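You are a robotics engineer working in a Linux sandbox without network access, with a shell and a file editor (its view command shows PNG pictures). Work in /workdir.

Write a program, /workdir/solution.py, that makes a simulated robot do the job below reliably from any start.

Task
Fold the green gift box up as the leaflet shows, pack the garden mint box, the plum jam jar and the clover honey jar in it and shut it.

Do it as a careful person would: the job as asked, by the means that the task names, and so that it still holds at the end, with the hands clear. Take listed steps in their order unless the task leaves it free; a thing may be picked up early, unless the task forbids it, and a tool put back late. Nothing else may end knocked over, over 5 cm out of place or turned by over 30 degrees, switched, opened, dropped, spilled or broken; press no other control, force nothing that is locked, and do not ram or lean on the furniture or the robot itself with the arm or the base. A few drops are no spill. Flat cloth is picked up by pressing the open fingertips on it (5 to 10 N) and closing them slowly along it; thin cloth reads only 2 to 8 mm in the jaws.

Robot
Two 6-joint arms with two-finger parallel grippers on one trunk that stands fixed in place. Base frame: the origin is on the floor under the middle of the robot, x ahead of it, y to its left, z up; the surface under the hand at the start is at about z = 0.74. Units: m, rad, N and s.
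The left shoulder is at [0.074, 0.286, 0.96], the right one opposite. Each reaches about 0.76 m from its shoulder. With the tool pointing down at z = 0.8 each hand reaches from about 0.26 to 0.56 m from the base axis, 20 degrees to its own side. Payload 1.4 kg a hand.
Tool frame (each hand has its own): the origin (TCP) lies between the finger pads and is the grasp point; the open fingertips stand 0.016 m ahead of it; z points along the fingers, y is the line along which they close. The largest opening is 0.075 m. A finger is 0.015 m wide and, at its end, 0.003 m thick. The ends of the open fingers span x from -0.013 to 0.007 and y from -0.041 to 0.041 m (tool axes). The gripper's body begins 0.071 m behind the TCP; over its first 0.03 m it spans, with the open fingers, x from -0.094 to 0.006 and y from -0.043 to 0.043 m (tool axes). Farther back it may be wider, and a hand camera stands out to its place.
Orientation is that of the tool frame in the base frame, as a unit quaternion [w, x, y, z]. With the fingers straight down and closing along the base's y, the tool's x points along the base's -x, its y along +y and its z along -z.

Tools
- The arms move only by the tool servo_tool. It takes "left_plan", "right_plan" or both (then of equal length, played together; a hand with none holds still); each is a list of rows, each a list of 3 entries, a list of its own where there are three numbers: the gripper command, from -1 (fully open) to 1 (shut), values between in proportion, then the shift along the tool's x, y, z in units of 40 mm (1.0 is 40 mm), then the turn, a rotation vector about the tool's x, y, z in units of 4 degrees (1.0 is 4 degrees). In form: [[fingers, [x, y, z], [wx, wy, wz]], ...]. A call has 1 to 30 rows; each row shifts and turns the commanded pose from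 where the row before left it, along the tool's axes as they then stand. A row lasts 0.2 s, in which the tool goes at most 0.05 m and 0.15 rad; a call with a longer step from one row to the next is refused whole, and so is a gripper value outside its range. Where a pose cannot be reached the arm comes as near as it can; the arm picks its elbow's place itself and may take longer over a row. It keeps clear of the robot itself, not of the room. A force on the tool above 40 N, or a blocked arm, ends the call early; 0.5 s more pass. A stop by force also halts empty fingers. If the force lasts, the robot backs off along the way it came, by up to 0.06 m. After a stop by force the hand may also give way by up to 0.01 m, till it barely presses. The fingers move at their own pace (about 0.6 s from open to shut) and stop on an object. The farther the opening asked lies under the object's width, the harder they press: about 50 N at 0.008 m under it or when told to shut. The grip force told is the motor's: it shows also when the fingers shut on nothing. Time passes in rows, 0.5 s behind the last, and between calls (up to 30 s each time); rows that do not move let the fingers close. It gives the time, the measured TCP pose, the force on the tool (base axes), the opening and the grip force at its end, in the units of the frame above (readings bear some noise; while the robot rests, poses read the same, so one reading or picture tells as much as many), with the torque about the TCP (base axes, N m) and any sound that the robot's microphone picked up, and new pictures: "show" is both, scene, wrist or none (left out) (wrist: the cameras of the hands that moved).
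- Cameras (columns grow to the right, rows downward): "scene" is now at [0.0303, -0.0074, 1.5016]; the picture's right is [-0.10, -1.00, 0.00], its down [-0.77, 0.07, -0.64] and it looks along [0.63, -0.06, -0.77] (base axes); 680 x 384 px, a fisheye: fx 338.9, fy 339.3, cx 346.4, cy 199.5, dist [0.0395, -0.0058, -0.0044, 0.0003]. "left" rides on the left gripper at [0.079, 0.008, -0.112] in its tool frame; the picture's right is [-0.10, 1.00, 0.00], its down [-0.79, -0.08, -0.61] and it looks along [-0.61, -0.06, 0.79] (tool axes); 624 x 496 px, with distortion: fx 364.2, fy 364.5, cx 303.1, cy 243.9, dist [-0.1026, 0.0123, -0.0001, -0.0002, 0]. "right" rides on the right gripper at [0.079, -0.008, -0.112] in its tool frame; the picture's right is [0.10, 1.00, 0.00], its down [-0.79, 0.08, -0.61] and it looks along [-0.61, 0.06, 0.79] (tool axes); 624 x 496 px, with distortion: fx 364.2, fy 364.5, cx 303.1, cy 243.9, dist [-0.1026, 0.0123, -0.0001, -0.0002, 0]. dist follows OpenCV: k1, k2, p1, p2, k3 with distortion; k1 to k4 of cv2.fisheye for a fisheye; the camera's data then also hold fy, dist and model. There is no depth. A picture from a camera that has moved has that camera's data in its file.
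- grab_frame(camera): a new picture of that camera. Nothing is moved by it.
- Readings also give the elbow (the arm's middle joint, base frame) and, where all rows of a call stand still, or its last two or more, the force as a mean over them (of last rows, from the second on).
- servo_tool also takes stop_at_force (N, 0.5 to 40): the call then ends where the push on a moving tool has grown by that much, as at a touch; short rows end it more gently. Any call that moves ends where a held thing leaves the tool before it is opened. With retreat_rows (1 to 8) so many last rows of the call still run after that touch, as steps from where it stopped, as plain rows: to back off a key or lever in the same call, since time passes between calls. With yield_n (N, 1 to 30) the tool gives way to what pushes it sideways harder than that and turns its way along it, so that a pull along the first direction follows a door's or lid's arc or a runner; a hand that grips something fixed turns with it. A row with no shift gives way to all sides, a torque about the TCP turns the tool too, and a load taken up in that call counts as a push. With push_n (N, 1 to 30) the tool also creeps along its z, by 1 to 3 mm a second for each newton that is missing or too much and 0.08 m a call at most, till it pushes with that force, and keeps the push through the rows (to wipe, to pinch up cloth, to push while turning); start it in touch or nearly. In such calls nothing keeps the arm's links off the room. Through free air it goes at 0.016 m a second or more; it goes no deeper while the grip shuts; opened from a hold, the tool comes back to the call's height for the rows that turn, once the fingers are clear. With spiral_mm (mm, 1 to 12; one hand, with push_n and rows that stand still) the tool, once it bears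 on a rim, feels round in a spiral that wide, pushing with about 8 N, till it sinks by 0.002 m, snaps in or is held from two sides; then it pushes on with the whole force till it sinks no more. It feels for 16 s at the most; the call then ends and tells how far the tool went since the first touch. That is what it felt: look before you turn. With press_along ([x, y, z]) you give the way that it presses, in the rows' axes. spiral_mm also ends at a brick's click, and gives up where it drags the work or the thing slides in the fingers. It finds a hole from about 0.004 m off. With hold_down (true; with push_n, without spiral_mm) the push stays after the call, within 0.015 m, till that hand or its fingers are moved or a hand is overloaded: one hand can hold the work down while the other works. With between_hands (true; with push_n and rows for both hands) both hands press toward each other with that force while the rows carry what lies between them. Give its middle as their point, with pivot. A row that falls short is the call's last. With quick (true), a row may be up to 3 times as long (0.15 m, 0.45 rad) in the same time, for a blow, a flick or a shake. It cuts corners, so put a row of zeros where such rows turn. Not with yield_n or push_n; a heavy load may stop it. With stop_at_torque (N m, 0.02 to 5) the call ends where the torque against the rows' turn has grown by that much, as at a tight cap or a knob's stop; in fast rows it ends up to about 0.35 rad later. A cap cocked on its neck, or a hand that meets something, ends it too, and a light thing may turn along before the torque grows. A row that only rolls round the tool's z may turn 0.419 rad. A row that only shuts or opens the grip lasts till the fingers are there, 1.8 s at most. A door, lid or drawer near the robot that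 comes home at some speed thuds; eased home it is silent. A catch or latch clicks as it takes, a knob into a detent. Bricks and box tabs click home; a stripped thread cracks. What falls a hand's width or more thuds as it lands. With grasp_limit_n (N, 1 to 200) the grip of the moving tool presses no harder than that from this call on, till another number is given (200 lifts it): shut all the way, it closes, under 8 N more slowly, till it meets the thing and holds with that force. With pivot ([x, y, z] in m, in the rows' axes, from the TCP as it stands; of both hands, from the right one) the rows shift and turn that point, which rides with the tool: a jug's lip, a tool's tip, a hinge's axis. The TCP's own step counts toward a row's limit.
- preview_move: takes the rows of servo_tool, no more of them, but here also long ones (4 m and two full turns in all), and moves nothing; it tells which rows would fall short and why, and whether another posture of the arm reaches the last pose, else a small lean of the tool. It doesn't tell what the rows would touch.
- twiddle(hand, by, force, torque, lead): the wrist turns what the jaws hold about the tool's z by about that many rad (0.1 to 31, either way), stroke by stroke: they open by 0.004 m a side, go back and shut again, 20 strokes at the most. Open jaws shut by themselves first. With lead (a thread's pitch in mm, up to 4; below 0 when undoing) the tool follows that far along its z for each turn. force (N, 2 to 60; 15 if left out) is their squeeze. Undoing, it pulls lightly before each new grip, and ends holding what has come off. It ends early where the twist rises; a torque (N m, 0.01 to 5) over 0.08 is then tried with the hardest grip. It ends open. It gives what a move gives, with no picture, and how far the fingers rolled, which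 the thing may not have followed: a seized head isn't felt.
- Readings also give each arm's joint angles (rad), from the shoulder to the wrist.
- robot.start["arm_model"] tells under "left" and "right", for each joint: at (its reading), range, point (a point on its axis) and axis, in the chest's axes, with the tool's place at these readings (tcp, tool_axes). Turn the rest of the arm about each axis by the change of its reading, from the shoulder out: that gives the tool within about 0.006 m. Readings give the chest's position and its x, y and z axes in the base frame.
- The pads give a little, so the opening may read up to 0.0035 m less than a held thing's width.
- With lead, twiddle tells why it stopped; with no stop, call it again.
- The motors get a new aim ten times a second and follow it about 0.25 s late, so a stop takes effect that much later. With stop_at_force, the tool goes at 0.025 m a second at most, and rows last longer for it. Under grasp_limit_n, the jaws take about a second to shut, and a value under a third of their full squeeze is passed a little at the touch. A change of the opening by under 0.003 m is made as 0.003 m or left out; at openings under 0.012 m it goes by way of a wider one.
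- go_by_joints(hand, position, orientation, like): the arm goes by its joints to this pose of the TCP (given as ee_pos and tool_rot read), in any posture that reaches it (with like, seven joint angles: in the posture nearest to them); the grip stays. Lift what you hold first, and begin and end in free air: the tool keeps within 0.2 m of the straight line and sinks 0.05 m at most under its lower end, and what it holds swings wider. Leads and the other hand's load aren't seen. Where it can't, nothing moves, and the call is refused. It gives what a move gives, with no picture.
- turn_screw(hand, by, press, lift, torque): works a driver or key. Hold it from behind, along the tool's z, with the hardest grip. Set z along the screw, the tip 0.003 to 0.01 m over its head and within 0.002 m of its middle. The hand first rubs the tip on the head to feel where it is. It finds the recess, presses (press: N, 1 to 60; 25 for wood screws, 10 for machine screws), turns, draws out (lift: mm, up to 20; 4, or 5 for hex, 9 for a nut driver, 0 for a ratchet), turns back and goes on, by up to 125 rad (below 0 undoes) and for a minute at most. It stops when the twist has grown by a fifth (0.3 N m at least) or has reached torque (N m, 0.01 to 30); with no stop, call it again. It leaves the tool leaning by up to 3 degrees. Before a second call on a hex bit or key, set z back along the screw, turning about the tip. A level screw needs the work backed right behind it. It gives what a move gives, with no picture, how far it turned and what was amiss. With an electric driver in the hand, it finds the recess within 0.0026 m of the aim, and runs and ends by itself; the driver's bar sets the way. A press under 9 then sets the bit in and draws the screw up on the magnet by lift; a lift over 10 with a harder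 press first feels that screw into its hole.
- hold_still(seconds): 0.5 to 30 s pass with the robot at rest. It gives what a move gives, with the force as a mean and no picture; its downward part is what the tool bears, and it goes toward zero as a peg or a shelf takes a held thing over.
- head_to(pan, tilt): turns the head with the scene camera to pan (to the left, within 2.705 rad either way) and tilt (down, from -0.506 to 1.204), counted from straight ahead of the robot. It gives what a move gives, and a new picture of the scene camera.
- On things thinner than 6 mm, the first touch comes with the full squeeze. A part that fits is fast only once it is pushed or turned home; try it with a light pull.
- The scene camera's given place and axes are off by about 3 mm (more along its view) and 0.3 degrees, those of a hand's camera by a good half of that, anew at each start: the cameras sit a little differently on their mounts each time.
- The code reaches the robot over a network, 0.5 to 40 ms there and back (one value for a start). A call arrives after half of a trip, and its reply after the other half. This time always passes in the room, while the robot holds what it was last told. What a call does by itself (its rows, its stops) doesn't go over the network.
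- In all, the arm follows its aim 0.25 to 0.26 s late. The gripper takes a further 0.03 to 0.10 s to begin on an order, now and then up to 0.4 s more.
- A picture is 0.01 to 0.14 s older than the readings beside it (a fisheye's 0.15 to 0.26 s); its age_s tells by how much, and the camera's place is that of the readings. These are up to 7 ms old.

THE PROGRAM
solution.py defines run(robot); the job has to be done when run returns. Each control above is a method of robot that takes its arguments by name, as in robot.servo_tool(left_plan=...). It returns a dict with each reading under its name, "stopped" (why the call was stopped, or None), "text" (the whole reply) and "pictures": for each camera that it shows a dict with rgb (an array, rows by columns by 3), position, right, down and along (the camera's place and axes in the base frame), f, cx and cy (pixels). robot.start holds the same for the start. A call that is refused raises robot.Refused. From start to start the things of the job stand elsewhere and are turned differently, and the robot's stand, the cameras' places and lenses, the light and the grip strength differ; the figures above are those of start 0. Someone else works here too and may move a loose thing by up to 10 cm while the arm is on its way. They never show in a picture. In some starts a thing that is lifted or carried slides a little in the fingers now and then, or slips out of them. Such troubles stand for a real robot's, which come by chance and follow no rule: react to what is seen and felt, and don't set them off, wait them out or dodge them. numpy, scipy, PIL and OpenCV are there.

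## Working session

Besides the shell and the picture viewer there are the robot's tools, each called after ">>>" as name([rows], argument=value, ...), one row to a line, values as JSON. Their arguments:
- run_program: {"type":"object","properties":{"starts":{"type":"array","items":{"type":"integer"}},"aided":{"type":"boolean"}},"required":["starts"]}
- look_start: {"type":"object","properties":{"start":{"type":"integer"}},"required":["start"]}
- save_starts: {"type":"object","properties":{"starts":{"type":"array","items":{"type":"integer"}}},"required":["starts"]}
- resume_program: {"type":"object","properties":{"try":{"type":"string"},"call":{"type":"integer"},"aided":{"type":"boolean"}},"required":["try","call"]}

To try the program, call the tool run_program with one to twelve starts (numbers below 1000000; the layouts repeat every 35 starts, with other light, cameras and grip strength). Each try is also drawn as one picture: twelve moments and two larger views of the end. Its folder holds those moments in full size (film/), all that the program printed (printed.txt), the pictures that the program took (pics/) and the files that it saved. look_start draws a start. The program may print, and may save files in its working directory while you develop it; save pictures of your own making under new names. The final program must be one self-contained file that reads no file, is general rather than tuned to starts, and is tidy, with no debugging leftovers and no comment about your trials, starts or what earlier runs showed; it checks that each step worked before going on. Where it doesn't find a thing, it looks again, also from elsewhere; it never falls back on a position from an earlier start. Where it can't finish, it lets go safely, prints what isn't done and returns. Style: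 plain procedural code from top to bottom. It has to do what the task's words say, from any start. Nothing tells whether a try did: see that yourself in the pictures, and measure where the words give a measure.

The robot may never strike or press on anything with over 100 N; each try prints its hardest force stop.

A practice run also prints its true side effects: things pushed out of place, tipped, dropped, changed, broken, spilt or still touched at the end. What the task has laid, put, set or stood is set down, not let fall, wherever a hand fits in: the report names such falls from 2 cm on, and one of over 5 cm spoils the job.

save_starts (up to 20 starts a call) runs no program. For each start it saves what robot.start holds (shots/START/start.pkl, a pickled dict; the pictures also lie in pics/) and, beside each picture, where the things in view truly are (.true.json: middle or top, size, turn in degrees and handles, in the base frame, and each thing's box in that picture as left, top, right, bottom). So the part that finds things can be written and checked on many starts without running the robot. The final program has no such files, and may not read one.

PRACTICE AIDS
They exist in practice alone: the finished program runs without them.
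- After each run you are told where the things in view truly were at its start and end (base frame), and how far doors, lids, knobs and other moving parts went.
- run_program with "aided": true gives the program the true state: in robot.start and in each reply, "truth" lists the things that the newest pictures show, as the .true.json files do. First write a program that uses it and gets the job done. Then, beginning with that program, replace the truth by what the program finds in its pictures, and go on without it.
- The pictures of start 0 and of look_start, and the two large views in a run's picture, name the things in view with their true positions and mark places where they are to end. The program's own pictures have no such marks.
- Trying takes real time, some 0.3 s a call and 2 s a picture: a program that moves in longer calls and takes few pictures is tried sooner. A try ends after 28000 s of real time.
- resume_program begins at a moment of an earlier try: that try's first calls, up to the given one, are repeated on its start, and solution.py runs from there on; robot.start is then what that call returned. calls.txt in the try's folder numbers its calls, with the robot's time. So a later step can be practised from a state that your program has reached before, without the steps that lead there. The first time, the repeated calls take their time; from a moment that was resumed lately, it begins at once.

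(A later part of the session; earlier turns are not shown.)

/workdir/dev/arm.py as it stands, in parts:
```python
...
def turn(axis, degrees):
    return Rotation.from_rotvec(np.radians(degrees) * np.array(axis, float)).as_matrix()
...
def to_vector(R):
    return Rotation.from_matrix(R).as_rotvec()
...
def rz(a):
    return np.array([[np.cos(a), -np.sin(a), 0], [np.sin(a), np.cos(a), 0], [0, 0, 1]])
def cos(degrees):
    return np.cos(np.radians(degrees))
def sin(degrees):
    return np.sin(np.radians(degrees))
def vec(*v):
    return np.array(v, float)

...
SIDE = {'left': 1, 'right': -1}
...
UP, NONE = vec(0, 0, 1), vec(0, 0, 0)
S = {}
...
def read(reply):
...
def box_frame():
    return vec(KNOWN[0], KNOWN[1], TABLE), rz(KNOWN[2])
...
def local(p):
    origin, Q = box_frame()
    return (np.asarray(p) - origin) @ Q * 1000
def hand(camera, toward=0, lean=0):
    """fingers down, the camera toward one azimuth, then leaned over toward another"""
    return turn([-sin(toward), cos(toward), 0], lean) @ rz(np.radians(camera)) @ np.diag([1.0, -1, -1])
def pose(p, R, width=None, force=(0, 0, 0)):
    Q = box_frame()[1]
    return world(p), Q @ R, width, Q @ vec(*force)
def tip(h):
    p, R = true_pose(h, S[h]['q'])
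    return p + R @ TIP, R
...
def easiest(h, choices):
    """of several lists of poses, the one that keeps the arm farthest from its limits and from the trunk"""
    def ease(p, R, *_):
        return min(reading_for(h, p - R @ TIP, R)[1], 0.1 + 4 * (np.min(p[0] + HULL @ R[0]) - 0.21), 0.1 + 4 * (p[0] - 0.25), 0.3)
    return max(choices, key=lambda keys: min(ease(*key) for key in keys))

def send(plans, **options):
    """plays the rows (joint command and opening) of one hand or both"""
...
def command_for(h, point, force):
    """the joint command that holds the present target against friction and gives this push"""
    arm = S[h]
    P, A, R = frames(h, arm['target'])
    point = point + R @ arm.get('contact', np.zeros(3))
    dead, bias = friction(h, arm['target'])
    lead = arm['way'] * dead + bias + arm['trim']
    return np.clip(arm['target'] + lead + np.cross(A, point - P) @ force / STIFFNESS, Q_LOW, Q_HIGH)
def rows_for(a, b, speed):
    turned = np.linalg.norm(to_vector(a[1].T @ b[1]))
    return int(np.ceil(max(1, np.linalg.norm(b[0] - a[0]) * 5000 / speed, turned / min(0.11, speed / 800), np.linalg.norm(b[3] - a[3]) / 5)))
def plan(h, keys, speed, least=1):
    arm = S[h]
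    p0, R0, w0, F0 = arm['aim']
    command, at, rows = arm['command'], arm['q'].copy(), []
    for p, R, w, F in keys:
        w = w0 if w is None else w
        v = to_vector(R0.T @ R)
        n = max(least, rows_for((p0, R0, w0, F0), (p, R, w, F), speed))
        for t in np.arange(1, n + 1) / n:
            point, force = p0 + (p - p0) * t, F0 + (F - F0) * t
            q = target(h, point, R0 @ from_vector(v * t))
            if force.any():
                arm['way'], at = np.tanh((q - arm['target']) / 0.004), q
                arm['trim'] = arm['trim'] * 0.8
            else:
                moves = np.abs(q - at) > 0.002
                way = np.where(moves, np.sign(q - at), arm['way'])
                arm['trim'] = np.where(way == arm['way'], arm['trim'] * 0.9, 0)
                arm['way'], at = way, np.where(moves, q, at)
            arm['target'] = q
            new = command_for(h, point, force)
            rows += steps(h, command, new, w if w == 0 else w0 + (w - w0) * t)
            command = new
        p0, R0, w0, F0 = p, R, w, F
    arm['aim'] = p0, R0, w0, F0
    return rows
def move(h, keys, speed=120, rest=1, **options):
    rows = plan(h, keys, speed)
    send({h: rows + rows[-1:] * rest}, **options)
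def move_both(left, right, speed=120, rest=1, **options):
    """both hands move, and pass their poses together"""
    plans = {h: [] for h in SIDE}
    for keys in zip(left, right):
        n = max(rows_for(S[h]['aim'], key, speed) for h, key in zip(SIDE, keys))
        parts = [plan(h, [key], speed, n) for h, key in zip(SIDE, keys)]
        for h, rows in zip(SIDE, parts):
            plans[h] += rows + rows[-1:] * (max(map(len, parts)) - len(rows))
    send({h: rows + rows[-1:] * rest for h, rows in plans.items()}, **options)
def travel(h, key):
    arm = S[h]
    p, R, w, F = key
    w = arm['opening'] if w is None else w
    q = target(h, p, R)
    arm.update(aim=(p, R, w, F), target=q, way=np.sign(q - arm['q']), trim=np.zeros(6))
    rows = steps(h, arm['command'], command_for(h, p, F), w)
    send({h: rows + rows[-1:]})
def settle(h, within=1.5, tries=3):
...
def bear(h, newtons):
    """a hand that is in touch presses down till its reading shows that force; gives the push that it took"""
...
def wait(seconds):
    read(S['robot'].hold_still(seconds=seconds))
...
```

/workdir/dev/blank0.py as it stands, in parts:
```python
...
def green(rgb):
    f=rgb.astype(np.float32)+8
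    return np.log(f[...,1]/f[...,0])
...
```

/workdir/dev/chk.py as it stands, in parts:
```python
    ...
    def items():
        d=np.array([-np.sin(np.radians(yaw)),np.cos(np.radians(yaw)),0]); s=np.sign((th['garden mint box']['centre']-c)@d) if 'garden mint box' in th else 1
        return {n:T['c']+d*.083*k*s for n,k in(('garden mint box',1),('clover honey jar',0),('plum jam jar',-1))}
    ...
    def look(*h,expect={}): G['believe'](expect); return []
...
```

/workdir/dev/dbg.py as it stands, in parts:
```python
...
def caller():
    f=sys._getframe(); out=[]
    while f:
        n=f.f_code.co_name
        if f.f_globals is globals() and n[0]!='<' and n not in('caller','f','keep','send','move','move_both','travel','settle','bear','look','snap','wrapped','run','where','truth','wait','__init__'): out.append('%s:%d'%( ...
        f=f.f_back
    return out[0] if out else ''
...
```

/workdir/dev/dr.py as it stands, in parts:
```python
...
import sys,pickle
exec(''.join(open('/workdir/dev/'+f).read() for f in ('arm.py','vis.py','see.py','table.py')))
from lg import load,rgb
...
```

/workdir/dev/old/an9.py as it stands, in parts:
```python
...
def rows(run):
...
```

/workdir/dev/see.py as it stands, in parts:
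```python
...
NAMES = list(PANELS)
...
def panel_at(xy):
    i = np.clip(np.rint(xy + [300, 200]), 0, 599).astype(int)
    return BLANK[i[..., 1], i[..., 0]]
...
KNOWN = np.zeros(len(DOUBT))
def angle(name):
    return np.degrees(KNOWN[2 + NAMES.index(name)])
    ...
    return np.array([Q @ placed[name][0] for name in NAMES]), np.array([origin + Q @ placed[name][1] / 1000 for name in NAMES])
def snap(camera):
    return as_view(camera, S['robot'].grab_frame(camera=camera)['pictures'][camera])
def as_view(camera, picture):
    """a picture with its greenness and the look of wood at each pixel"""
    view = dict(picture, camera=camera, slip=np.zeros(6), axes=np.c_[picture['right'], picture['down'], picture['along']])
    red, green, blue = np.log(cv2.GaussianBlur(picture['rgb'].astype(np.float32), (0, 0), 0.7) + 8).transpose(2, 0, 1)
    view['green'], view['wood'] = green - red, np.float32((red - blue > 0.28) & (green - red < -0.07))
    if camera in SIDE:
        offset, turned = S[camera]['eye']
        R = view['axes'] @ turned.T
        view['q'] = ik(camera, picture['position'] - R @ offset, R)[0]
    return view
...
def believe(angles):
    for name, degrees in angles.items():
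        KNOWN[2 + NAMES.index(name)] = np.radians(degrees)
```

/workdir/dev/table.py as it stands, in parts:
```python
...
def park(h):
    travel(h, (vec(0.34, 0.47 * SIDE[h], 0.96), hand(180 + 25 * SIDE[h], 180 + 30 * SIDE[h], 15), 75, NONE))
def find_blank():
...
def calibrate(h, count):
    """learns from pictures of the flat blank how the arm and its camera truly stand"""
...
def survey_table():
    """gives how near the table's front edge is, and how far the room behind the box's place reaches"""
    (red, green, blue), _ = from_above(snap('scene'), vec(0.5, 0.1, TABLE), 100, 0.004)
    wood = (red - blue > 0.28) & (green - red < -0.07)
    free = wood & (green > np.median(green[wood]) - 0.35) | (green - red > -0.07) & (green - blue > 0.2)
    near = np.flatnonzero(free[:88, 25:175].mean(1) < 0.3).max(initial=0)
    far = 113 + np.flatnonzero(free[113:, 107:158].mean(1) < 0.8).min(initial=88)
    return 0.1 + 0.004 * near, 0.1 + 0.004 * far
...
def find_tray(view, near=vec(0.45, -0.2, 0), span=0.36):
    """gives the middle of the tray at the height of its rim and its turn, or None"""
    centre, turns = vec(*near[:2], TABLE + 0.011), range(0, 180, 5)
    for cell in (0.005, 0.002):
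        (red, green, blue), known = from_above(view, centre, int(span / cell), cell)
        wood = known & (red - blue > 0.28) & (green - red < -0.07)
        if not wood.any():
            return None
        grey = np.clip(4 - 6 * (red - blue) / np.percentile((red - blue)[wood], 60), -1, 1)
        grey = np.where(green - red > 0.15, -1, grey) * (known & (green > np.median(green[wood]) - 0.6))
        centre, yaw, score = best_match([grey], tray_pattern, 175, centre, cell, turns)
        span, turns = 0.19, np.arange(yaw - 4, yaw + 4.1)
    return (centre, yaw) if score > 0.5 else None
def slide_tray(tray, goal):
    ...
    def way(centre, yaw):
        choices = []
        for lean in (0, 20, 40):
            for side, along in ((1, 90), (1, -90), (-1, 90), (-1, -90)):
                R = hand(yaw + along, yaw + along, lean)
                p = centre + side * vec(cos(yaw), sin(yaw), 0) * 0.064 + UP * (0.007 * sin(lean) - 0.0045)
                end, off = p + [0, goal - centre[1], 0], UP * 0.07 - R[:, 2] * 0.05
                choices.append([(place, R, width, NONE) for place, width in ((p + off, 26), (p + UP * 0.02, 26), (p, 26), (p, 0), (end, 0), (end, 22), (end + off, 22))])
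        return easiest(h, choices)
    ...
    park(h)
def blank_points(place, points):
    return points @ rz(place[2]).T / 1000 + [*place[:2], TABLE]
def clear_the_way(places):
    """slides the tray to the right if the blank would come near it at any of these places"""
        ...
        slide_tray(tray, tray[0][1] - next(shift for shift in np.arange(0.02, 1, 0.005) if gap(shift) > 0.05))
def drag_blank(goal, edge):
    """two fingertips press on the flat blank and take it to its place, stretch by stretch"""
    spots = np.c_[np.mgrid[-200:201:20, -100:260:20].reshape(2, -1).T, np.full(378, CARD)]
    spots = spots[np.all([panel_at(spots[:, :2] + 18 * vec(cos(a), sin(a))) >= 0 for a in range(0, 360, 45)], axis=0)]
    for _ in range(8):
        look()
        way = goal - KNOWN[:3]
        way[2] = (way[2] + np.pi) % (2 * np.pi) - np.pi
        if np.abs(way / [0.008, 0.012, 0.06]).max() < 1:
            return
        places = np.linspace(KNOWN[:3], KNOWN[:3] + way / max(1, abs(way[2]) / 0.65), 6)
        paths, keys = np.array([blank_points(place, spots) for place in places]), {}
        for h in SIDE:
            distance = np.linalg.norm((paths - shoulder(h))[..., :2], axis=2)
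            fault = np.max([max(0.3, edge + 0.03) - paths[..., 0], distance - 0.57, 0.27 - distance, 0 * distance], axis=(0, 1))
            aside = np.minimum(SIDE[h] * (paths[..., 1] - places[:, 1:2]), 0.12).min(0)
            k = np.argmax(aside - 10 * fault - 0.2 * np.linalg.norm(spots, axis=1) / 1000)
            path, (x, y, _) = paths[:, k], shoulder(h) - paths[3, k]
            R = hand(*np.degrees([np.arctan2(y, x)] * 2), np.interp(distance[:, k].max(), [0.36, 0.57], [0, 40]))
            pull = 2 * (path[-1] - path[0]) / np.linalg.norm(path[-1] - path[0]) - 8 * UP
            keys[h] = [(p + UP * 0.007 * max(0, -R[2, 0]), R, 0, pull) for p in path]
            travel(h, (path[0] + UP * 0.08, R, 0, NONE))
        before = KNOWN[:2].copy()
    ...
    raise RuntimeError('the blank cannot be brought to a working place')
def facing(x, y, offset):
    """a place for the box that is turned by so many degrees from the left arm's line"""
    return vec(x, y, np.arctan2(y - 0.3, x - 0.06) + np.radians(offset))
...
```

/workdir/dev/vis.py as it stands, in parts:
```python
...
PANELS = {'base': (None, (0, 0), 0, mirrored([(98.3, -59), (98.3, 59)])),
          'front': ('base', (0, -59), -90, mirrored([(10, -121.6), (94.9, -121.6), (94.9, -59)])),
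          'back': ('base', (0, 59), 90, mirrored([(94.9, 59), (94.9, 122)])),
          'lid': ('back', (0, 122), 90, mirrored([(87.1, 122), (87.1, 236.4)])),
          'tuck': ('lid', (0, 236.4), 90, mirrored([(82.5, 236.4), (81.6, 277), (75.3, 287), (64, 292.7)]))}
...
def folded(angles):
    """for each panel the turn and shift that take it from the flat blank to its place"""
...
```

View /workdir/dev/t.jpg

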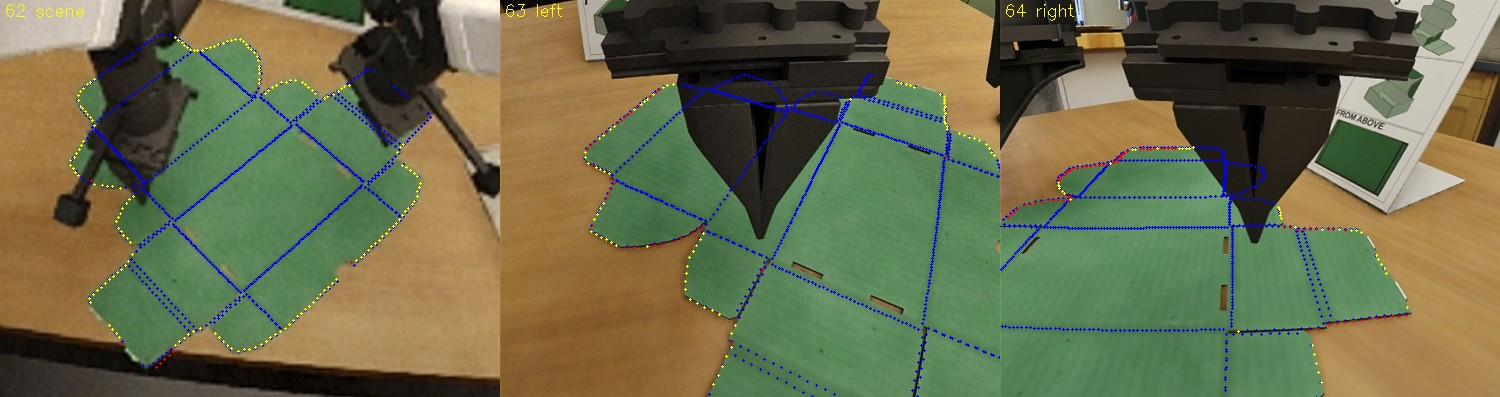

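```bash
cd /workdir/dev; python3 - <<'E'
s=open('see.py').read()
s=s.replace('''    view['green'], view['wood'] = green - red, np.float32((red - blue > 0.28) & (green - red < -0.07))
''','''    view['green'], view['wood'] = green - red, np.float32(wooden(red, green, blue))
''')
s=s.replace('''def snap(camera):''','''def wooden(red, green, blue):
    brown = (red - blue > 0.28) & (green - red < -0.07)
    return brown & (green > np.percentile(np.r_[green[brown], 5], 75) - 0.7)
def snap(camera):''')
open('see.py','w').write(s)
s=open('arm.py').read()
a=s.index("def move_both"); b=s.index("def travel")
s=s[:a]+'''def move_both(left, right, speed=120, rest=1, **options):
    """both hands move, and pass their poses together"""
    counts = np.maximum(row_counts('left', left, speed), row_counts('right', right, speed))
    plans = {'left': plan('left', left, counts), 'right': plan('right', right, counts)}
    send({h: rows + rows[-1:] * rest for h, rows in plans.items()}, **options)
'''+s[b:]
a=s.index("def rows_for"); b=s.index("    arm = S[h]\n    p0, R0")
s=s[:a]+'''def row_counts(h, keys, speed):
    counts = []
    for a, b in zip([S[h]['aim'], *keys], keys):
        turned = np.linalg.norm(to_vector(a[1].T @ b[1]))
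        counts.append(int(np.ceil(max(1, np.linalg.norm(b[0] - a[0]) * 5000 / speed, turned / min(0.11, speed / 800), np.linalg.norm(b[3] - a[3]) / 5))))
    return counts
def plan(h, keys, counts):
'''+s[b:]
s=s.replace("    for p, R, w, F in keys:\n","    for (p, R, w, F), n in zip(keys, counts):\n").replace("        n = max(least, rows_for((p0, R0, w0, F0), (p, R, w, F), speed))\n","")
s=s.replace("    rows = plan(h, keys, speed)\n","    rows = plan(h, keys, row_counts(h, keys, speed))\n")
s=s.replace("0.1 + 4 * (p[0] - 0.25), 0.3)","0.1 + 4 * (p[0] - 0.24), 0.16)").replace("HULL @ R[0]) - 0.21)","HULL @ R[0]) - 0.195)")
open('arm.py','w').write(s)
s=open('table.py').read()
s=s.replace('''    wood = (red - blue > 0.28) & (green - red < -0.07)
    free =''','''    wood = wooden(red, green, blue)
    free =''').replace("wood = known & (red - blue > 0.28) & (green - red < -0.07)","wood = wooden(red, green, blue)")
a=s.index("                p = centre + side"); b=s.index("def blank_points")
s=s[:a]+'''                p = centre + side * vec(cos(yaw), sin(yaw), 0) * 0.064 + UP * (0.007 * sin(lean) - 0.006)
                end, off = p + [0, goal - centre[1], 0], UP * 0.07 - R[:, 2] * 0.05
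                choices.append([(place, R, 26, NONE) for place in (p + off, p, end, end + off)])
        return easiest(h, choices)
    for _ in range(3):
        travel(h, way(*tray)[0])
        before, tray = tray[0], find_tray(snap(h), tray[0], 0.26) or tray
        if np.linalg.norm(tray[0] - before) < 0.015:
            break
    above, (p, R, _, _), (end, *_), away = way(*tray)
    travel(h, above)
    move(h, [(p + UP * 0.018, R, 26, NONE)])
    settle(h)
    move(h, [(p, R, 26, -3 * UP)], speed=30)
    press = -UP * bear(h, 6)
    move(h, [(p, R, 0, press)], rest=5, grasp_limit_n=35)
    if S[h]['width'] > 1.5:
        move(h, [(end, R, 0, press + [0, 3 * np.sign(end[1] - p[1]), 0])], speed=50)
        p = end
    move(h, [(p, R, 22, NONE)], rest=2, grasp_limit_n=200)
    move(h, [(p + away[0] - end, R, 22, NONE)])
    park(h)
'''+s[b:]
s=s.replace("    spots = spots[np.all([panel_at(spots[:, :2] + 18 * vec(cos(a), sin(a))) >= 0 for a in range(0, 360, 45)], axis=0)]\n",
"    flat = [i for i, name in enumerate(NAMES) if name not in S['bent']]\n    spots = spots[np.isin([panel_at(spots[:, :2] + 18 * vec(cos(a), sin(a))) for a in range(0, 360, 45)], flat).all(0)]\n")
s=s.replace("def drag_blank(goal, edge):","def drag_blank(goal):").replace("max(0.3, edge + 0.03)","max(0.3, S['edge'] + 0.03)")
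s=s.replace("[0.008, 0.012, 0.06]","[0.008, 0.015, 0.07]")
a=s.index("def facing")
s=s[:a]+'''def workplace(offset):
    """the place for folding, turned by so many degrees from the left arm's line"""
    return vec(S['x'], 0.17, np.arctan2(-0.13, S['x'] - 0.06) + np.radians(offset))
def lay_out():
    for h in SIDE:
        park(h)
        S[h]['parked'] = S[h]['q']
    find_blank()
    for h in SIDE:
        calibrate(h, 7)
    S['edge'], far = survey_table()
    S['x'] = max(np.clip(far - 0.31, 0.35, 0.37), S['edge'] + 0.075)
    clear_the_way([*np.linspace(KNOWN[:3], workplace(-68), 6), workplace(-50)])
    drag_blank(workplace(-68))
    read(S['robot'].head_to(pan=0.1, tilt=1.0))
    for h in SIDE:
        calibrate(h, 10)
'''
open('table.py','w').write(s)
s=open('dbg.py').read()
s=s.replace("'wait','__init__')","'wait','__init__','after_look')")
open('dbg.py','w').write(s)
E
cat > fold.py <<'E'

# ---------------------------------------------------------------- holding and carrying
def other(h):
    return 'left' if h == 'right' else 'right'
def own(h, R):
    """an orientation meant for the right side of the box, as the hand h needs it on its own side"""
    return R if h == 'right' else np.diag([-1, 1, 1]) @ R @ np.diag([1, -1, 1])
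def across(h, v):
    return vec(*v) * [-SIDE[h], 1, 1]
def sided(h, p, R, width, force=NONE):
    return pose(across(h, p), own(h, R), width, across(h, force))
def finger(h, p, R, width, which, force=NONE):
    """like sided, but p is the straight edge of one fingertip, the one on the side 'which'"""
    return sided(h, vec(*p) - R @ [7, np.sign(R[:, 1] @ which) * width / 2, 0], R, width, force)
def stand_by(h, width=0):
    travel(h, sided(h, (215, 15, 135), hand(-25, -25, 15), width))
def check(condition, trouble):
    if not condition:
        raise RuntimeError(trouble)
def hold_base(p, R, newtons):
    """the right hand's shut fingertips hold the base down"""
    travel('right', pose(vec(*p, 100) - R[:, 2] * [40, 40, 0], R, 0))
    look('right')
    move('right', [pose((*p, 16), R)])
    settle('right', 2.5)
    move('right', [pose((*p, 3), R, 0, -3 * UP)], speed=30)
    bear('right', newtons)
def let_go(h, width=30, height=0.09):
    p, R, w, F = S[h]['aim']
    move(h, [(p, R, w, NONE)], rest=0)
    if width:
        move(h, [(p, R, width, NONE)], rest=2, grasp_limit_n=200)
    move(h, [(p + UP * 0.03, R, width, NONE), (p + UP * height - R[:, 2] * [0.04, 0.04, 0], R, width, NONE)])
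def carry(h, goal):
    """slides the box, which this hand grips by a wall, to that place on the table"""
    for _ in range(3):
        look()
        way = goal - KNOWN[:3]
        if np.abs(way / [0.007, 0.012, 0.05]).max() < 1:
            return
        (_, _, w, F), (p, R), origin = S[h]['aim'], tip(h), box_frame()[0]
        p[2] = S[h]['aim'][0][2]
        keys = [(origin + [*way[:2] * t, 0.004] + rz(way[2] * t) @ (p - origin), rz(way[2] * t) @ R, w, NONE) for t in np.linspace(0, 1, 5)]
        move(h, keys, speed=60)
        settle(h, 3, 2)
        move(h, [(keys[-1][0] - UP * 0.004, keys[-1][1], w, F)], speed=60)
        KNOWN[:3] = goal
    look()
    check(np.abs((goal - KNOWN[:3]) / [0.02, 0.03, 0.15]).max() < 1, 'the box does not follow the hand')

# ---------------------------------------------------------------- bending the creases of the flat blank
def springs_back_to(most):
    return 0.66 * most - 12
def pinch(name, at, camera, tilt, wanted):
    """one fingertip holds the card down at a crease while the other lifts the panel by its edge, till it stays that far up"""
    h, (_, _, out, outline) = 'left', PANELS[name]
    o = vec(cos(out), sin(out), 0)
    length = np.max((np.array(outline) - at) @ o[:2])
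    start = length + 12
    def key(R, d, degrees, z=3, gap=start, width=start, press=0):
        T = turn([-o[1], o[0], 0], -degrees)
        return pose(vec(*at, z) - o * d + T @ (o * gap / 2 + UP * 7 * max(0, -R[2, 0])), T @ R, width, -UP * press)
    above = easiest(h, [[key(hand(camera, camera, lean), 5, a, z) for a, z in ((-3, 70), (-3, 3), (tilt, 3))] for lean in (0, 8, 16, 24, 32)])[0]
    R, likely = turn([-o[1], o[0], 0], -3) @ box_frame()[1].T @ above[1], angle(name)
    travel(h, above)
    for _ in range(5):
        look(h, expect={name: likely})
        raised = max(0, angle(name))
        if raised > wanted:
            return
        move(h, [key(R, 5, -3, 45), key(R, 5, -3, 14)])
        settle(h)
        move(h, [key(R, 5, -3, press=18)], speed=30)
        d = start / 2 - (local(tip(h)[0]) - vec(*at, 0)) @ o
        move(h, [key(R, d, -3, gap=length * cos(raised) + d, width=0, press=18)], rest=5, grasp_limit_n=14)
        gap = S[h]['width'] + 2
        if gap > 0.7 * length:
            move(h, [key(R, d, a, gap=gap - 2 * sin(a), width=0, press=18) for a in np.linspace(2, tilt, 10)], speed=60, rest=2, grasp_limit_n=9)
            move(h, [key(R, d, a, gap=gap, width=0, press=18) for a in np.linspace(tilt, tilt * 0.6, 4)], speed=80, rest=0)
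            move(h, [key(R, d, tilt * 0.6, press=8)], rest=2, grasp_limit_n=200)
            move(h, [key(R, d, tilt * 0.4, 15), key(R, d, 0, 20), key(R, d, 0, 80)])
            likely = springs_back_to(raised + tilt)
        else:
            move(h, [key(R, d, -3, 6), key(R, d, 0, 80)], grasp_limit_n=200)
    raise RuntimeError('the %s does not stay bent' % name)
def flip_back_ear(side):
    """the left hand takes a raised back ear by its faces and bends it over till it stays upright"""
    h, name, most = 'left', side + ' back ear', 148
    def key(degrees, r, width, press=0):
        R = turn([0, -SIDE[side], 0], 90 - degrees) @ hand(-90, -90, 41)
        return pose(across(side, (94.9 + r * cos(degrees), 97, 1.5 + r * sin(degrees))), R, width, -UP * press)
    for _ in range(3):
        first = np.clip(angle(name) + 10, 50, 90)
        travel(h, key(first + 8, 100, 40))
        move(h, [key(first, 65, 40)])
        settle(h)
        move(h, [key(first, 28, 30)], speed=60)
        move(h, [key(first, 28, 0)], rest=5, grasp_limit_n=30)
        move(h, [key(a, 28, 0, 7) for a in np.linspace(first + 4, most, 8)], speed=90)
        wait(5)
        move(h, [key(a, 28, 0, 5) for a in (120, 92)])
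        move(h, [key(90, 30, 30)], rest=2, grasp_limit_n=200)
        move(h, [key(90, 110, 50)])
        look(h, expect={name: 86})
        if angle(name) > 79:
            return
        most = min(162, most + 8)
    check(angle(name) > 72, 'the %s does not stay up' % name)
def bend_flaps():
    stand_by('left', 72)
    pinch('right inner', (168.2, 0), -90, 55, 13)
    pinch('front', (-35, -59), 180, 46, 13)
    pinch('left inner', (-168.2, 0), -90, 55, 13)
    pinch('left wing', (-87.1, 190), -90, 52, 11)
def fold_back_ears():
    for side in ('right', 'left'):
        pinch(side + ' back ear', across(side, (94.9, 86, 0))[:2], -90, 58, 32)
        flip_back_ear(side)
    stand_by('left', 75)

# ---------------------------------------------------------------- front wall and front ears
def behind(wall, x, degrees, r):
    """a point on the outer face of the front (-1) or back (+1) wall"""
    return vec(x, wall * (59 + r * cos(degrees) + 1.5 * sin(degrees)), 1.5 + r * sin(degrees) - 1.5 * cos(degrees))
def spring(wall, degrees, r):
    """the push that the crease of that wall takes"""
    return vec(0, -wall * sin(degrees), cos(degrees)) * (100 + 1.6 * degrees) / r
def on_front(degrees, push=1, shift=NONE):
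    """the left hand astride the front wall: its outer finger rides on the wall's edge, and later pushes on its face"""
    r, width, lean, below, more = (np.interp(degrees, (21, 35, 50, 65, 85, 100, 120, 135, 156), values) for values in (
        (62.6, 62.6, 62.6, 62.6, 62.6, 54, 54, 54, 54), (75, 75, 75, 75, 60, 45, 40, 32, 24), (4, 6, 9, 13, 17, 22, 26, 28, 28),
        (17, 17, 16, 14, 10, 0, 0, 0, 0), (0, 0, 0, 0, 0, 1, 1, 1.3, 1.7)))
    force = spring(-1, degrees, 54) * more if more else vec(0, 3.7, 1.3 * (degrees > 30))
    return finger('left', behind(-1, -14, degrees, r) - UP * below + shift, turn([1, 0, 0], lean) @ hand(0, 0, 43), width, [0, -1, 0], force * push)
def brace(newtons):
    p, R, w, F = S['right']['aim']
    move('right', [(p, R, w, box_frame()[1] @ vec(0, -newtons, F[2]))], rest=0)
def raise_front():
    h, most = 'left', 156
    stand_by('right')
    hold_base((82, 16), hand(0, -20, 39), 28)
    for _ in range(3):
        first = angle('front')
        travel(h, on_front(first, 0, (0, -7, 80)))
        look(h)
        move(h, [on_front(first, 0, (0, -7, 0))])
        settle(h)
        brace(3)
        move(h, [on_front(a) for a in (first, 35, 50, 65, 85) if a >= first], speed=50)
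        move(h, [on_front(a) for a in (100, 120, 135, most)], speed=70)
        settle(h, 2, 3)
        wait(10)
        brace(0)
        move(h, [on_front(120, 0, (0, -3, 0)), on_front(100, 0, (0, -5, 0)), on_front(85, 0, (0, -12, 0)), on_front(85, 0, (0, -12, 60))])
        look(h, expect={'front': 89, 'left front ear': -28, 'right front ear': -28})
        if angle('front') > 85:
            return
        most = min(164, most + 5)
    check(angle('front') > 81, 'the front wall does not stay up')
def grip_front(h):
    def key(r, width, press=0):
        return sided(h, behind(-1, 58, angle('front'), r) + [0, 1.5, 0], turn([1, 0, 0], 90 - angle('front')) @ hand(0, 0, 32), width, -UP * press)
    travel(h, key(115, 40))
    look(h)
    move(h, [key(38, 36)])
    settle(h)
    move(h, [key(38, 0)], rest=5, grasp_limit_n=25)
    check(1 < S[h]['width'] < 8, 'the front wall is not in the %s hand' % h)
    move(h, [key(38, 0, 14)])
def fold_front_ear(h):
    """shut fingertips sweep the ear in, while the other hand holds the front wall"""
    name, most = h + ' front ear', 142
    def key(degrees, r=42, push=1, gap=0, lift=0):
        along, normal = vec(cos(degrees), sin(degrees), 0), vec(sin(degrees), -cos(degrees), 0)
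        p = turn([1, 0, 0], 5) @ (vec(94.9, 0, 24 + lift) + along * r + normal * (6 + gap)) + [0, -59, 1.5]
        return sided(h, p, hand(-12, -8, 40), 0, -normal * 100 / r * push)
    for _ in range(3):
        first = angle(name)
        travel(h, key(first, 45, 0, 24, 70))
        move(h, [key(first, 42, 0, 20)], rest=0)
        move(h, [key(a) for a in np.linspace(first, most, 11)], speed=70)
        settle(h, 2.5, 2)
        wait(4)
        move(h, [key(a, push=0) for a in (105, 85, 65)] + [key(55, 50, 0, 25, 25), key(40, 50, 0, 25, 80)])
        look(h, expect={name: 82})
        if angle(name) > 77:
            return
        most = min(156, most + 9)
    check(angle(name) > 70, 'the %s does not stay in' % name)
def fold_front_ears():
    grip_front('left')
    let_go('right', 0)
    carry('left', workplace(-60))
    fold_front_ear('right')
    grip_front('right')
    let_go('left')
    fold_front_ear('left')
    stand_by('left', 40)
    carry('right', workplace(-50))
    let_go('right')

# ---------------------------------------------------------------- back wall and side walls
def on_lid(degrees, x, width, dip=0, pitch=22, push=0, press=0):
    """the left hand at the lid's side, its lower finger on the outer face of the lid or its wing"""
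    R = turn([1, 0, 0], degrees - 90) @ turn(UP, -dip) @ hand(0, 0, 90 - pitch)
    inward = vec(0, -sin(degrees), cos(degrees))
    p = behind(1, x, degrees, 121) + inward * (1.5 * (width == 0) + max(0, x - 87) * np.tan(np.radians(dip)))
    return finger('left', p, R, width, -inward, spring(1, degrees, 121) * push - UP * press)
def raise_back():
    """the left hand lifts the lid by its wing, which brings the back wall up, and keeps hold of it"""
    h = 'left'
    def low(x, z, width=40, press=0):
        return finger(h, (x, 180, z), turn([1, 0, 0], -90) @ turn(UP, -28) @ hand(0, 0, 110), width, -UP, -UP * press)
    hold_base((-5, 30), hand(0, -30, 36), 14)
    travel(h, low(175, 80))
    look(h, expect={'left wing': angle('left wing')})
    move(h, [low(165, 9)])
    settle(h, 2.5)
    move(h, [low(160, 3, press=3), low(125, 3, press=2)], speed=40, rest=0)
    move(h, [low(104, 8)], speed=40)
    settle(h, 3)
    move(h, [low(104, 10, 8), on_lid(1, 104, 0, 28, -20)], speed=60, rest=4, grasp_limit_n=30)
    check(S[h]['width'] > 1, 'the lid\'s wing is not in the hand')
    move(h, [on_lid(a, 104, 0, dip, -20, push) for a, dip, push in ((4, 28, 2), (14, 26, 2), (24, 25, 1))], speed=70)
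    settle(h, 3)
    move(h, [on_lid(24, 104, 30, 24, -18, 1)], rest=2)
    move(h, [on_lid(25, 68, 30, 21, -10, 1)], speed=60)
    move(h, [on_lid(37, 70, 30, 17, 2, 1), on_lid(50, 72, 30, 10, 11, 1), on_lid(65, 76, 24, 3, 19, 1), on_lid(77, 78, 16, push=1)], speed=70)
    settle(h, 3)
    move(h, [on_lid(77, 78, 0, push=1)], rest=5, grasp_limit_n=30)
    check(S[h]['width'] > 1, 'the lid is not in the hand')
    move(h, [on_lid(77, 78, 0, press=4)])
    let_go('right', 0, 0.11)
    stand_by('right')
    believe({'back': 76, 'left wing': 3})
    look('right', expect={'back': 76, 'lid': 0})
    check(angle('back') > 60, 'the back wall has not come up')
def on_inner(outer, inner, r):
    """a point on the outside of the right inner wall, and the direction into it"""
    top = max(0, min(inner / 2, inner - 22))
    R, t = folded({'right outer': outer, 'right top': top, 'right inner': inner - top})['right inner']
    return R @ [168.2 + r, 20, 0] + t, R[:, 2]
def at_side(h, p, lean, width, force=NONE, pitch=30):
    return finger(h, p, turn([0, 1, 0], lean) @ hand(-90, -90, pitch), width, [-1, 0, 0], force)
def side_angles(h, outer, top, inner, ears):
    believe({h + ' outer': outer, h + ' top': top, h + ' inner': inner, h + ' front ear': ears, h + ' back ear': ears})
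def roll_side(h):
    """one stroke raises the outer wall and rolls the inner wall over the ears"""
    first = angle(h + ' inner')
    edge = on_inner(0, first, 60.3)[0]
    travel(h, at_side(h, edge + [14, 0, 70], 32, 0))
    look(h)
    move(h, [at_side(h, (*edge[:2] + [14, 0], 7), 32, 0)])
    settle(h)
    move(h, [at_side(h, np.maximum(on_inner(o, i, 60.3)[0] + [2, 0, -18], 7), 32, 0, (-4, 0, 0)) for o, i in ((0, first), (1, max(first, 40)), (4, 55), (14, 66))], speed=50)
    def push_along(*stations):
        keys = []
        for outer, inner, lean, width, pitch in stations:
            p, n = on_inner(outer, inner, 43)
            keys.append(at_side(h, p - 3 * n, lean, width, 3.3 * n if outer < 90 else (-1, 0, -3.3), pitch))
        move(h, keys, speed=50, grasp_limit_n=15)
    push_along((30, 70, 32, 20, 38), (50, 72, 32, 72, 46), (72, 76, 30, 72, 48), (90, 86, 24, 60, 48))
    if h == 'right':
        move('left', [on_lid(94, 78, 0, press=4)], speed=60)
        settle('left')
    push_along((90, 110, 14, 54, 48), (90, 130, 6, 42, 49), (90, 150, 0, 30, 50))
    believe({'back': 88})
    side_angles(h, 90, 60, 100, 90)
def latch_side(h):
    """the palm presses the double wall down while the jaws line its tabs up with the slots, till they click"""
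    def clamp(width, press, z=16, rest=3, grip=200):
        move(h, [at_side(h, (95 - width / 2, 20, z), 0, width, -UP * press, 50)], speed=40, rest=rest, grasp_limit_n=grip)
        return 'click' in S['last']
    look()
    S[h]['contact'] = vec(0.007, 0, -0.083)
    clamp(0, 0, 34, 5)
    clamp(34, 0, 34, 1)
    clamp(34, 6)
    light = bear(h, 9)
    for _ in range(4):
        clamp(34, light)
        hard = bear(h, 30)
        clamp(34, hard, rest=15)
        clamp(34, light - 3, rest=1)
        clamp(0, light - 3, rest=5)
        clamp(0, hard - 6, rest=2)
        hard = bear(h, 30)
        heard = any(clamp(width, hard, rest=rest, grip=grip) for width, grip, rest in ((0, 12, 2), (0, 5, 12), (16, 30, 5)))
        if heard:
            clamp(16, hard, rest=8)
            break
    move(h, [at_side(h, (84, 20, 28), 0, 24, pitch=50)], speed=30, rest=2, grasp_limit_n=200)
    S[h]['contact'] = NONE
    move(h, [at_side(h, (80, 0, 90), 0, 30, pitch=40)])
    check(heard, 'the %s tabs have not clicked' % h)
    side_angles(h, 90, 90, 90, 90)
    S['bent'] -= {h + ' ' + part for part in ('inner', 'front ear', 'back ear')}
def grip_side(h, y=-12, pitch=30):
    travel(h, at_side(h, (75, y - 20, 110), 0, 40, pitch=pitch))
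    look(h)
    move(h, [at_side(h, (76, y, 32), 0, 38, pitch=pitch)])
    settle(h)
    move(h, [at_side(h, (95, y, 32), 0, 0, pitch=pitch)], rest=5, grasp_limit_n=30)
    check(5 < S[h]['width'] < 15, 'the %s wall is not in the hand' % h)
    move(h, [at_side(h, (95, y, 32), 0, 0, -12 * UP, pitch)])
def release_lid():
    p, R, w, F = S['left']['aim']
    move('left', [(p, R, 60, NONE)], rest=3, grasp_limit_n=200)
    move('left', [(p - box_frame()[1][:, 0] * 0.1, R, 60, NONE)])
    stand_by('left')
def fold_right_side():
    roll_side('right')
    latch_side('right')
def fold_left_side():
    grip_side('right')
    release_lid()
    look('left', expect={'lid': 0, 'left wing': 3})
    carry('right', vec(0.41, 0.17, np.radians(-88)))
    roll_side('left')
    latch_side('left')
    stand_by('left')
E
cat > stages.py <<'E'
STAGES=[('lay',lay_out),('flaps',bend_flaps),('ears',fold_back_ears),('front',raise_front),('fears',fold_front_ears),('back',raise_back),('right',fold_right_side),('left',fold_left_side)]
E
./mk left; python3 chk.py 7 2 29 f 2>&1 | grep -v slide_tray | cut -c1-260
```

```text
7 tray shift -0.10 to -0.26
29 tray shift -0.02 to -0.28
g>", line 1110, in run
  File "<string>", line 1023, in fold_left_side
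  File "<string>", line 1012, in grip_side
  File "<string>", line 727, in check
RuntimeError: the right wall is not in the hand

7 sim time, calls [369. 185.]
g>", line 1110, in run
  File "<string>", line 1023, in fold_left_side
  File "<string>", line 1012, in grip_side
  File "<string>", line 727, in check
RuntimeError: the right wall is not in the hand

2 sim time, calls [347. 175.]
g>", line 1110, in run
  File "<string>", line 1023, in fold_left_side
  File "<string>", line 1012, in grip_side
  File "<string>", line 727, in check
RuntimeError: the right wall is not in the hand

29 sim time, calls [364. 185.]
travel:7<pinch:11 l.f-/BODY 189@7, l.plate/BODY 188@7
pinch:17<bend_flaps:3 l.f-/BODY 189@7, l.plate/BODY 188@7
pinch:19<bend_flaps:3 l.f-/BODY 189@7, l.plate/BODY 188@7
flip_back_ear:13<fold_back_ears:3 l.plate/table 8@7, l.plate/base 7@7
travel:7<raise_front:6 l.plate/BODY 188@7
raise_front:8 l.plate/BODY 188@7, hands 16@7
brace:2<raise_front:10 hands 16@7
raise_front:11 hands 14@2
raise_front:12 hands 19@7
brace:2<raise_front:15 hands 19@7
travel:6<fold_front_ear:9 l.f-/BODY 167@7, l.plate/BODY 166@7, l.wrist/BODY 173@7, l.cam/BODY 159@7
travel:7<fold_front_ear:9 l.f-/BODY 183@7, l.plate/BODY 166@7, l.wrist/BODY 173@7, l.cam/BODY 159@7
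fold_front_ear:10<fold_front_ears:7 l.plate/BODY 177@7, l.wrist/BODY 184@7, l.cam/BODY 170@7
raise_back:13 l.plate/table 5@2
raise_back:15 l.cam/left inner 8@2
clamp:1<latch_side:9 r.plate/right front ear 8@7, r.plate/right outer 5@7, r.plate/right top 2@7, r.plate/right inner 1@7
bear:8<latch_side:10 r.plate/right front ear 8@7, r.plate/right outer 5@7, r.plate/right top 2@7, r.plate/right inner 1@7
clamp:1<latch_side:12 r.plate/right front ear 8@7, r.plate/right outer 5@7, r.plate/right top 2@7, r.plate/right inner 1@7
bear:8<latch_side:13 r.plate/right front ear 8@7, r.plate/right outer 5@7, r.plate/right top 2@7, r.plate/right inner 1@7
clamp:1<latch_side:14 r.plate/right front ear 8@7, r.plate/right outer 5@7, r.plate/right top 2@7, r.plate/right inner 1@7
clamp:1<latch_side:15 r.plate/right front ear 8@7, r.plate/right outer 5@7, r.plate/right top 2@7, r.plate/right inner 1@7
clamp:1<latch_side:16 r.plate/right front ear 8@7, r.plate/right outer 5@7, r.plate/right top 2@7, r.plate/right inner 1@7
clamp:1<latch_side:17 r.plate/right front ear 8@7, r.plate/right outer 5@7, r.plate/right top 2@7, r.plate/right inner 1@7
bear:8<latch_side:18 r.plate/right front ear 8@7, r.plate/right outer 5@7, r.plate/right top 2@7, r.plate/right inner 1@7
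clamp:1<<genexpr>:0 r.plate/right front ear 8@7, r.plate/right outer 5@7, r.plate/right top 2@7, r.plate/right inner 1@7
clamp:1<latch_side:21 r.plate/right front ear 8@7, r.plate/right outer 5@7, r.plate/right top 2@7, r.plate/right inner 1@7
latch_side:23<fold_right_side:2 r.plate/right top 4@2, r.plate/right inner 5@2, r.plate/right outer 9@2
roll_side:6<fold_right_side:1 r.plate/plum  6@2
```

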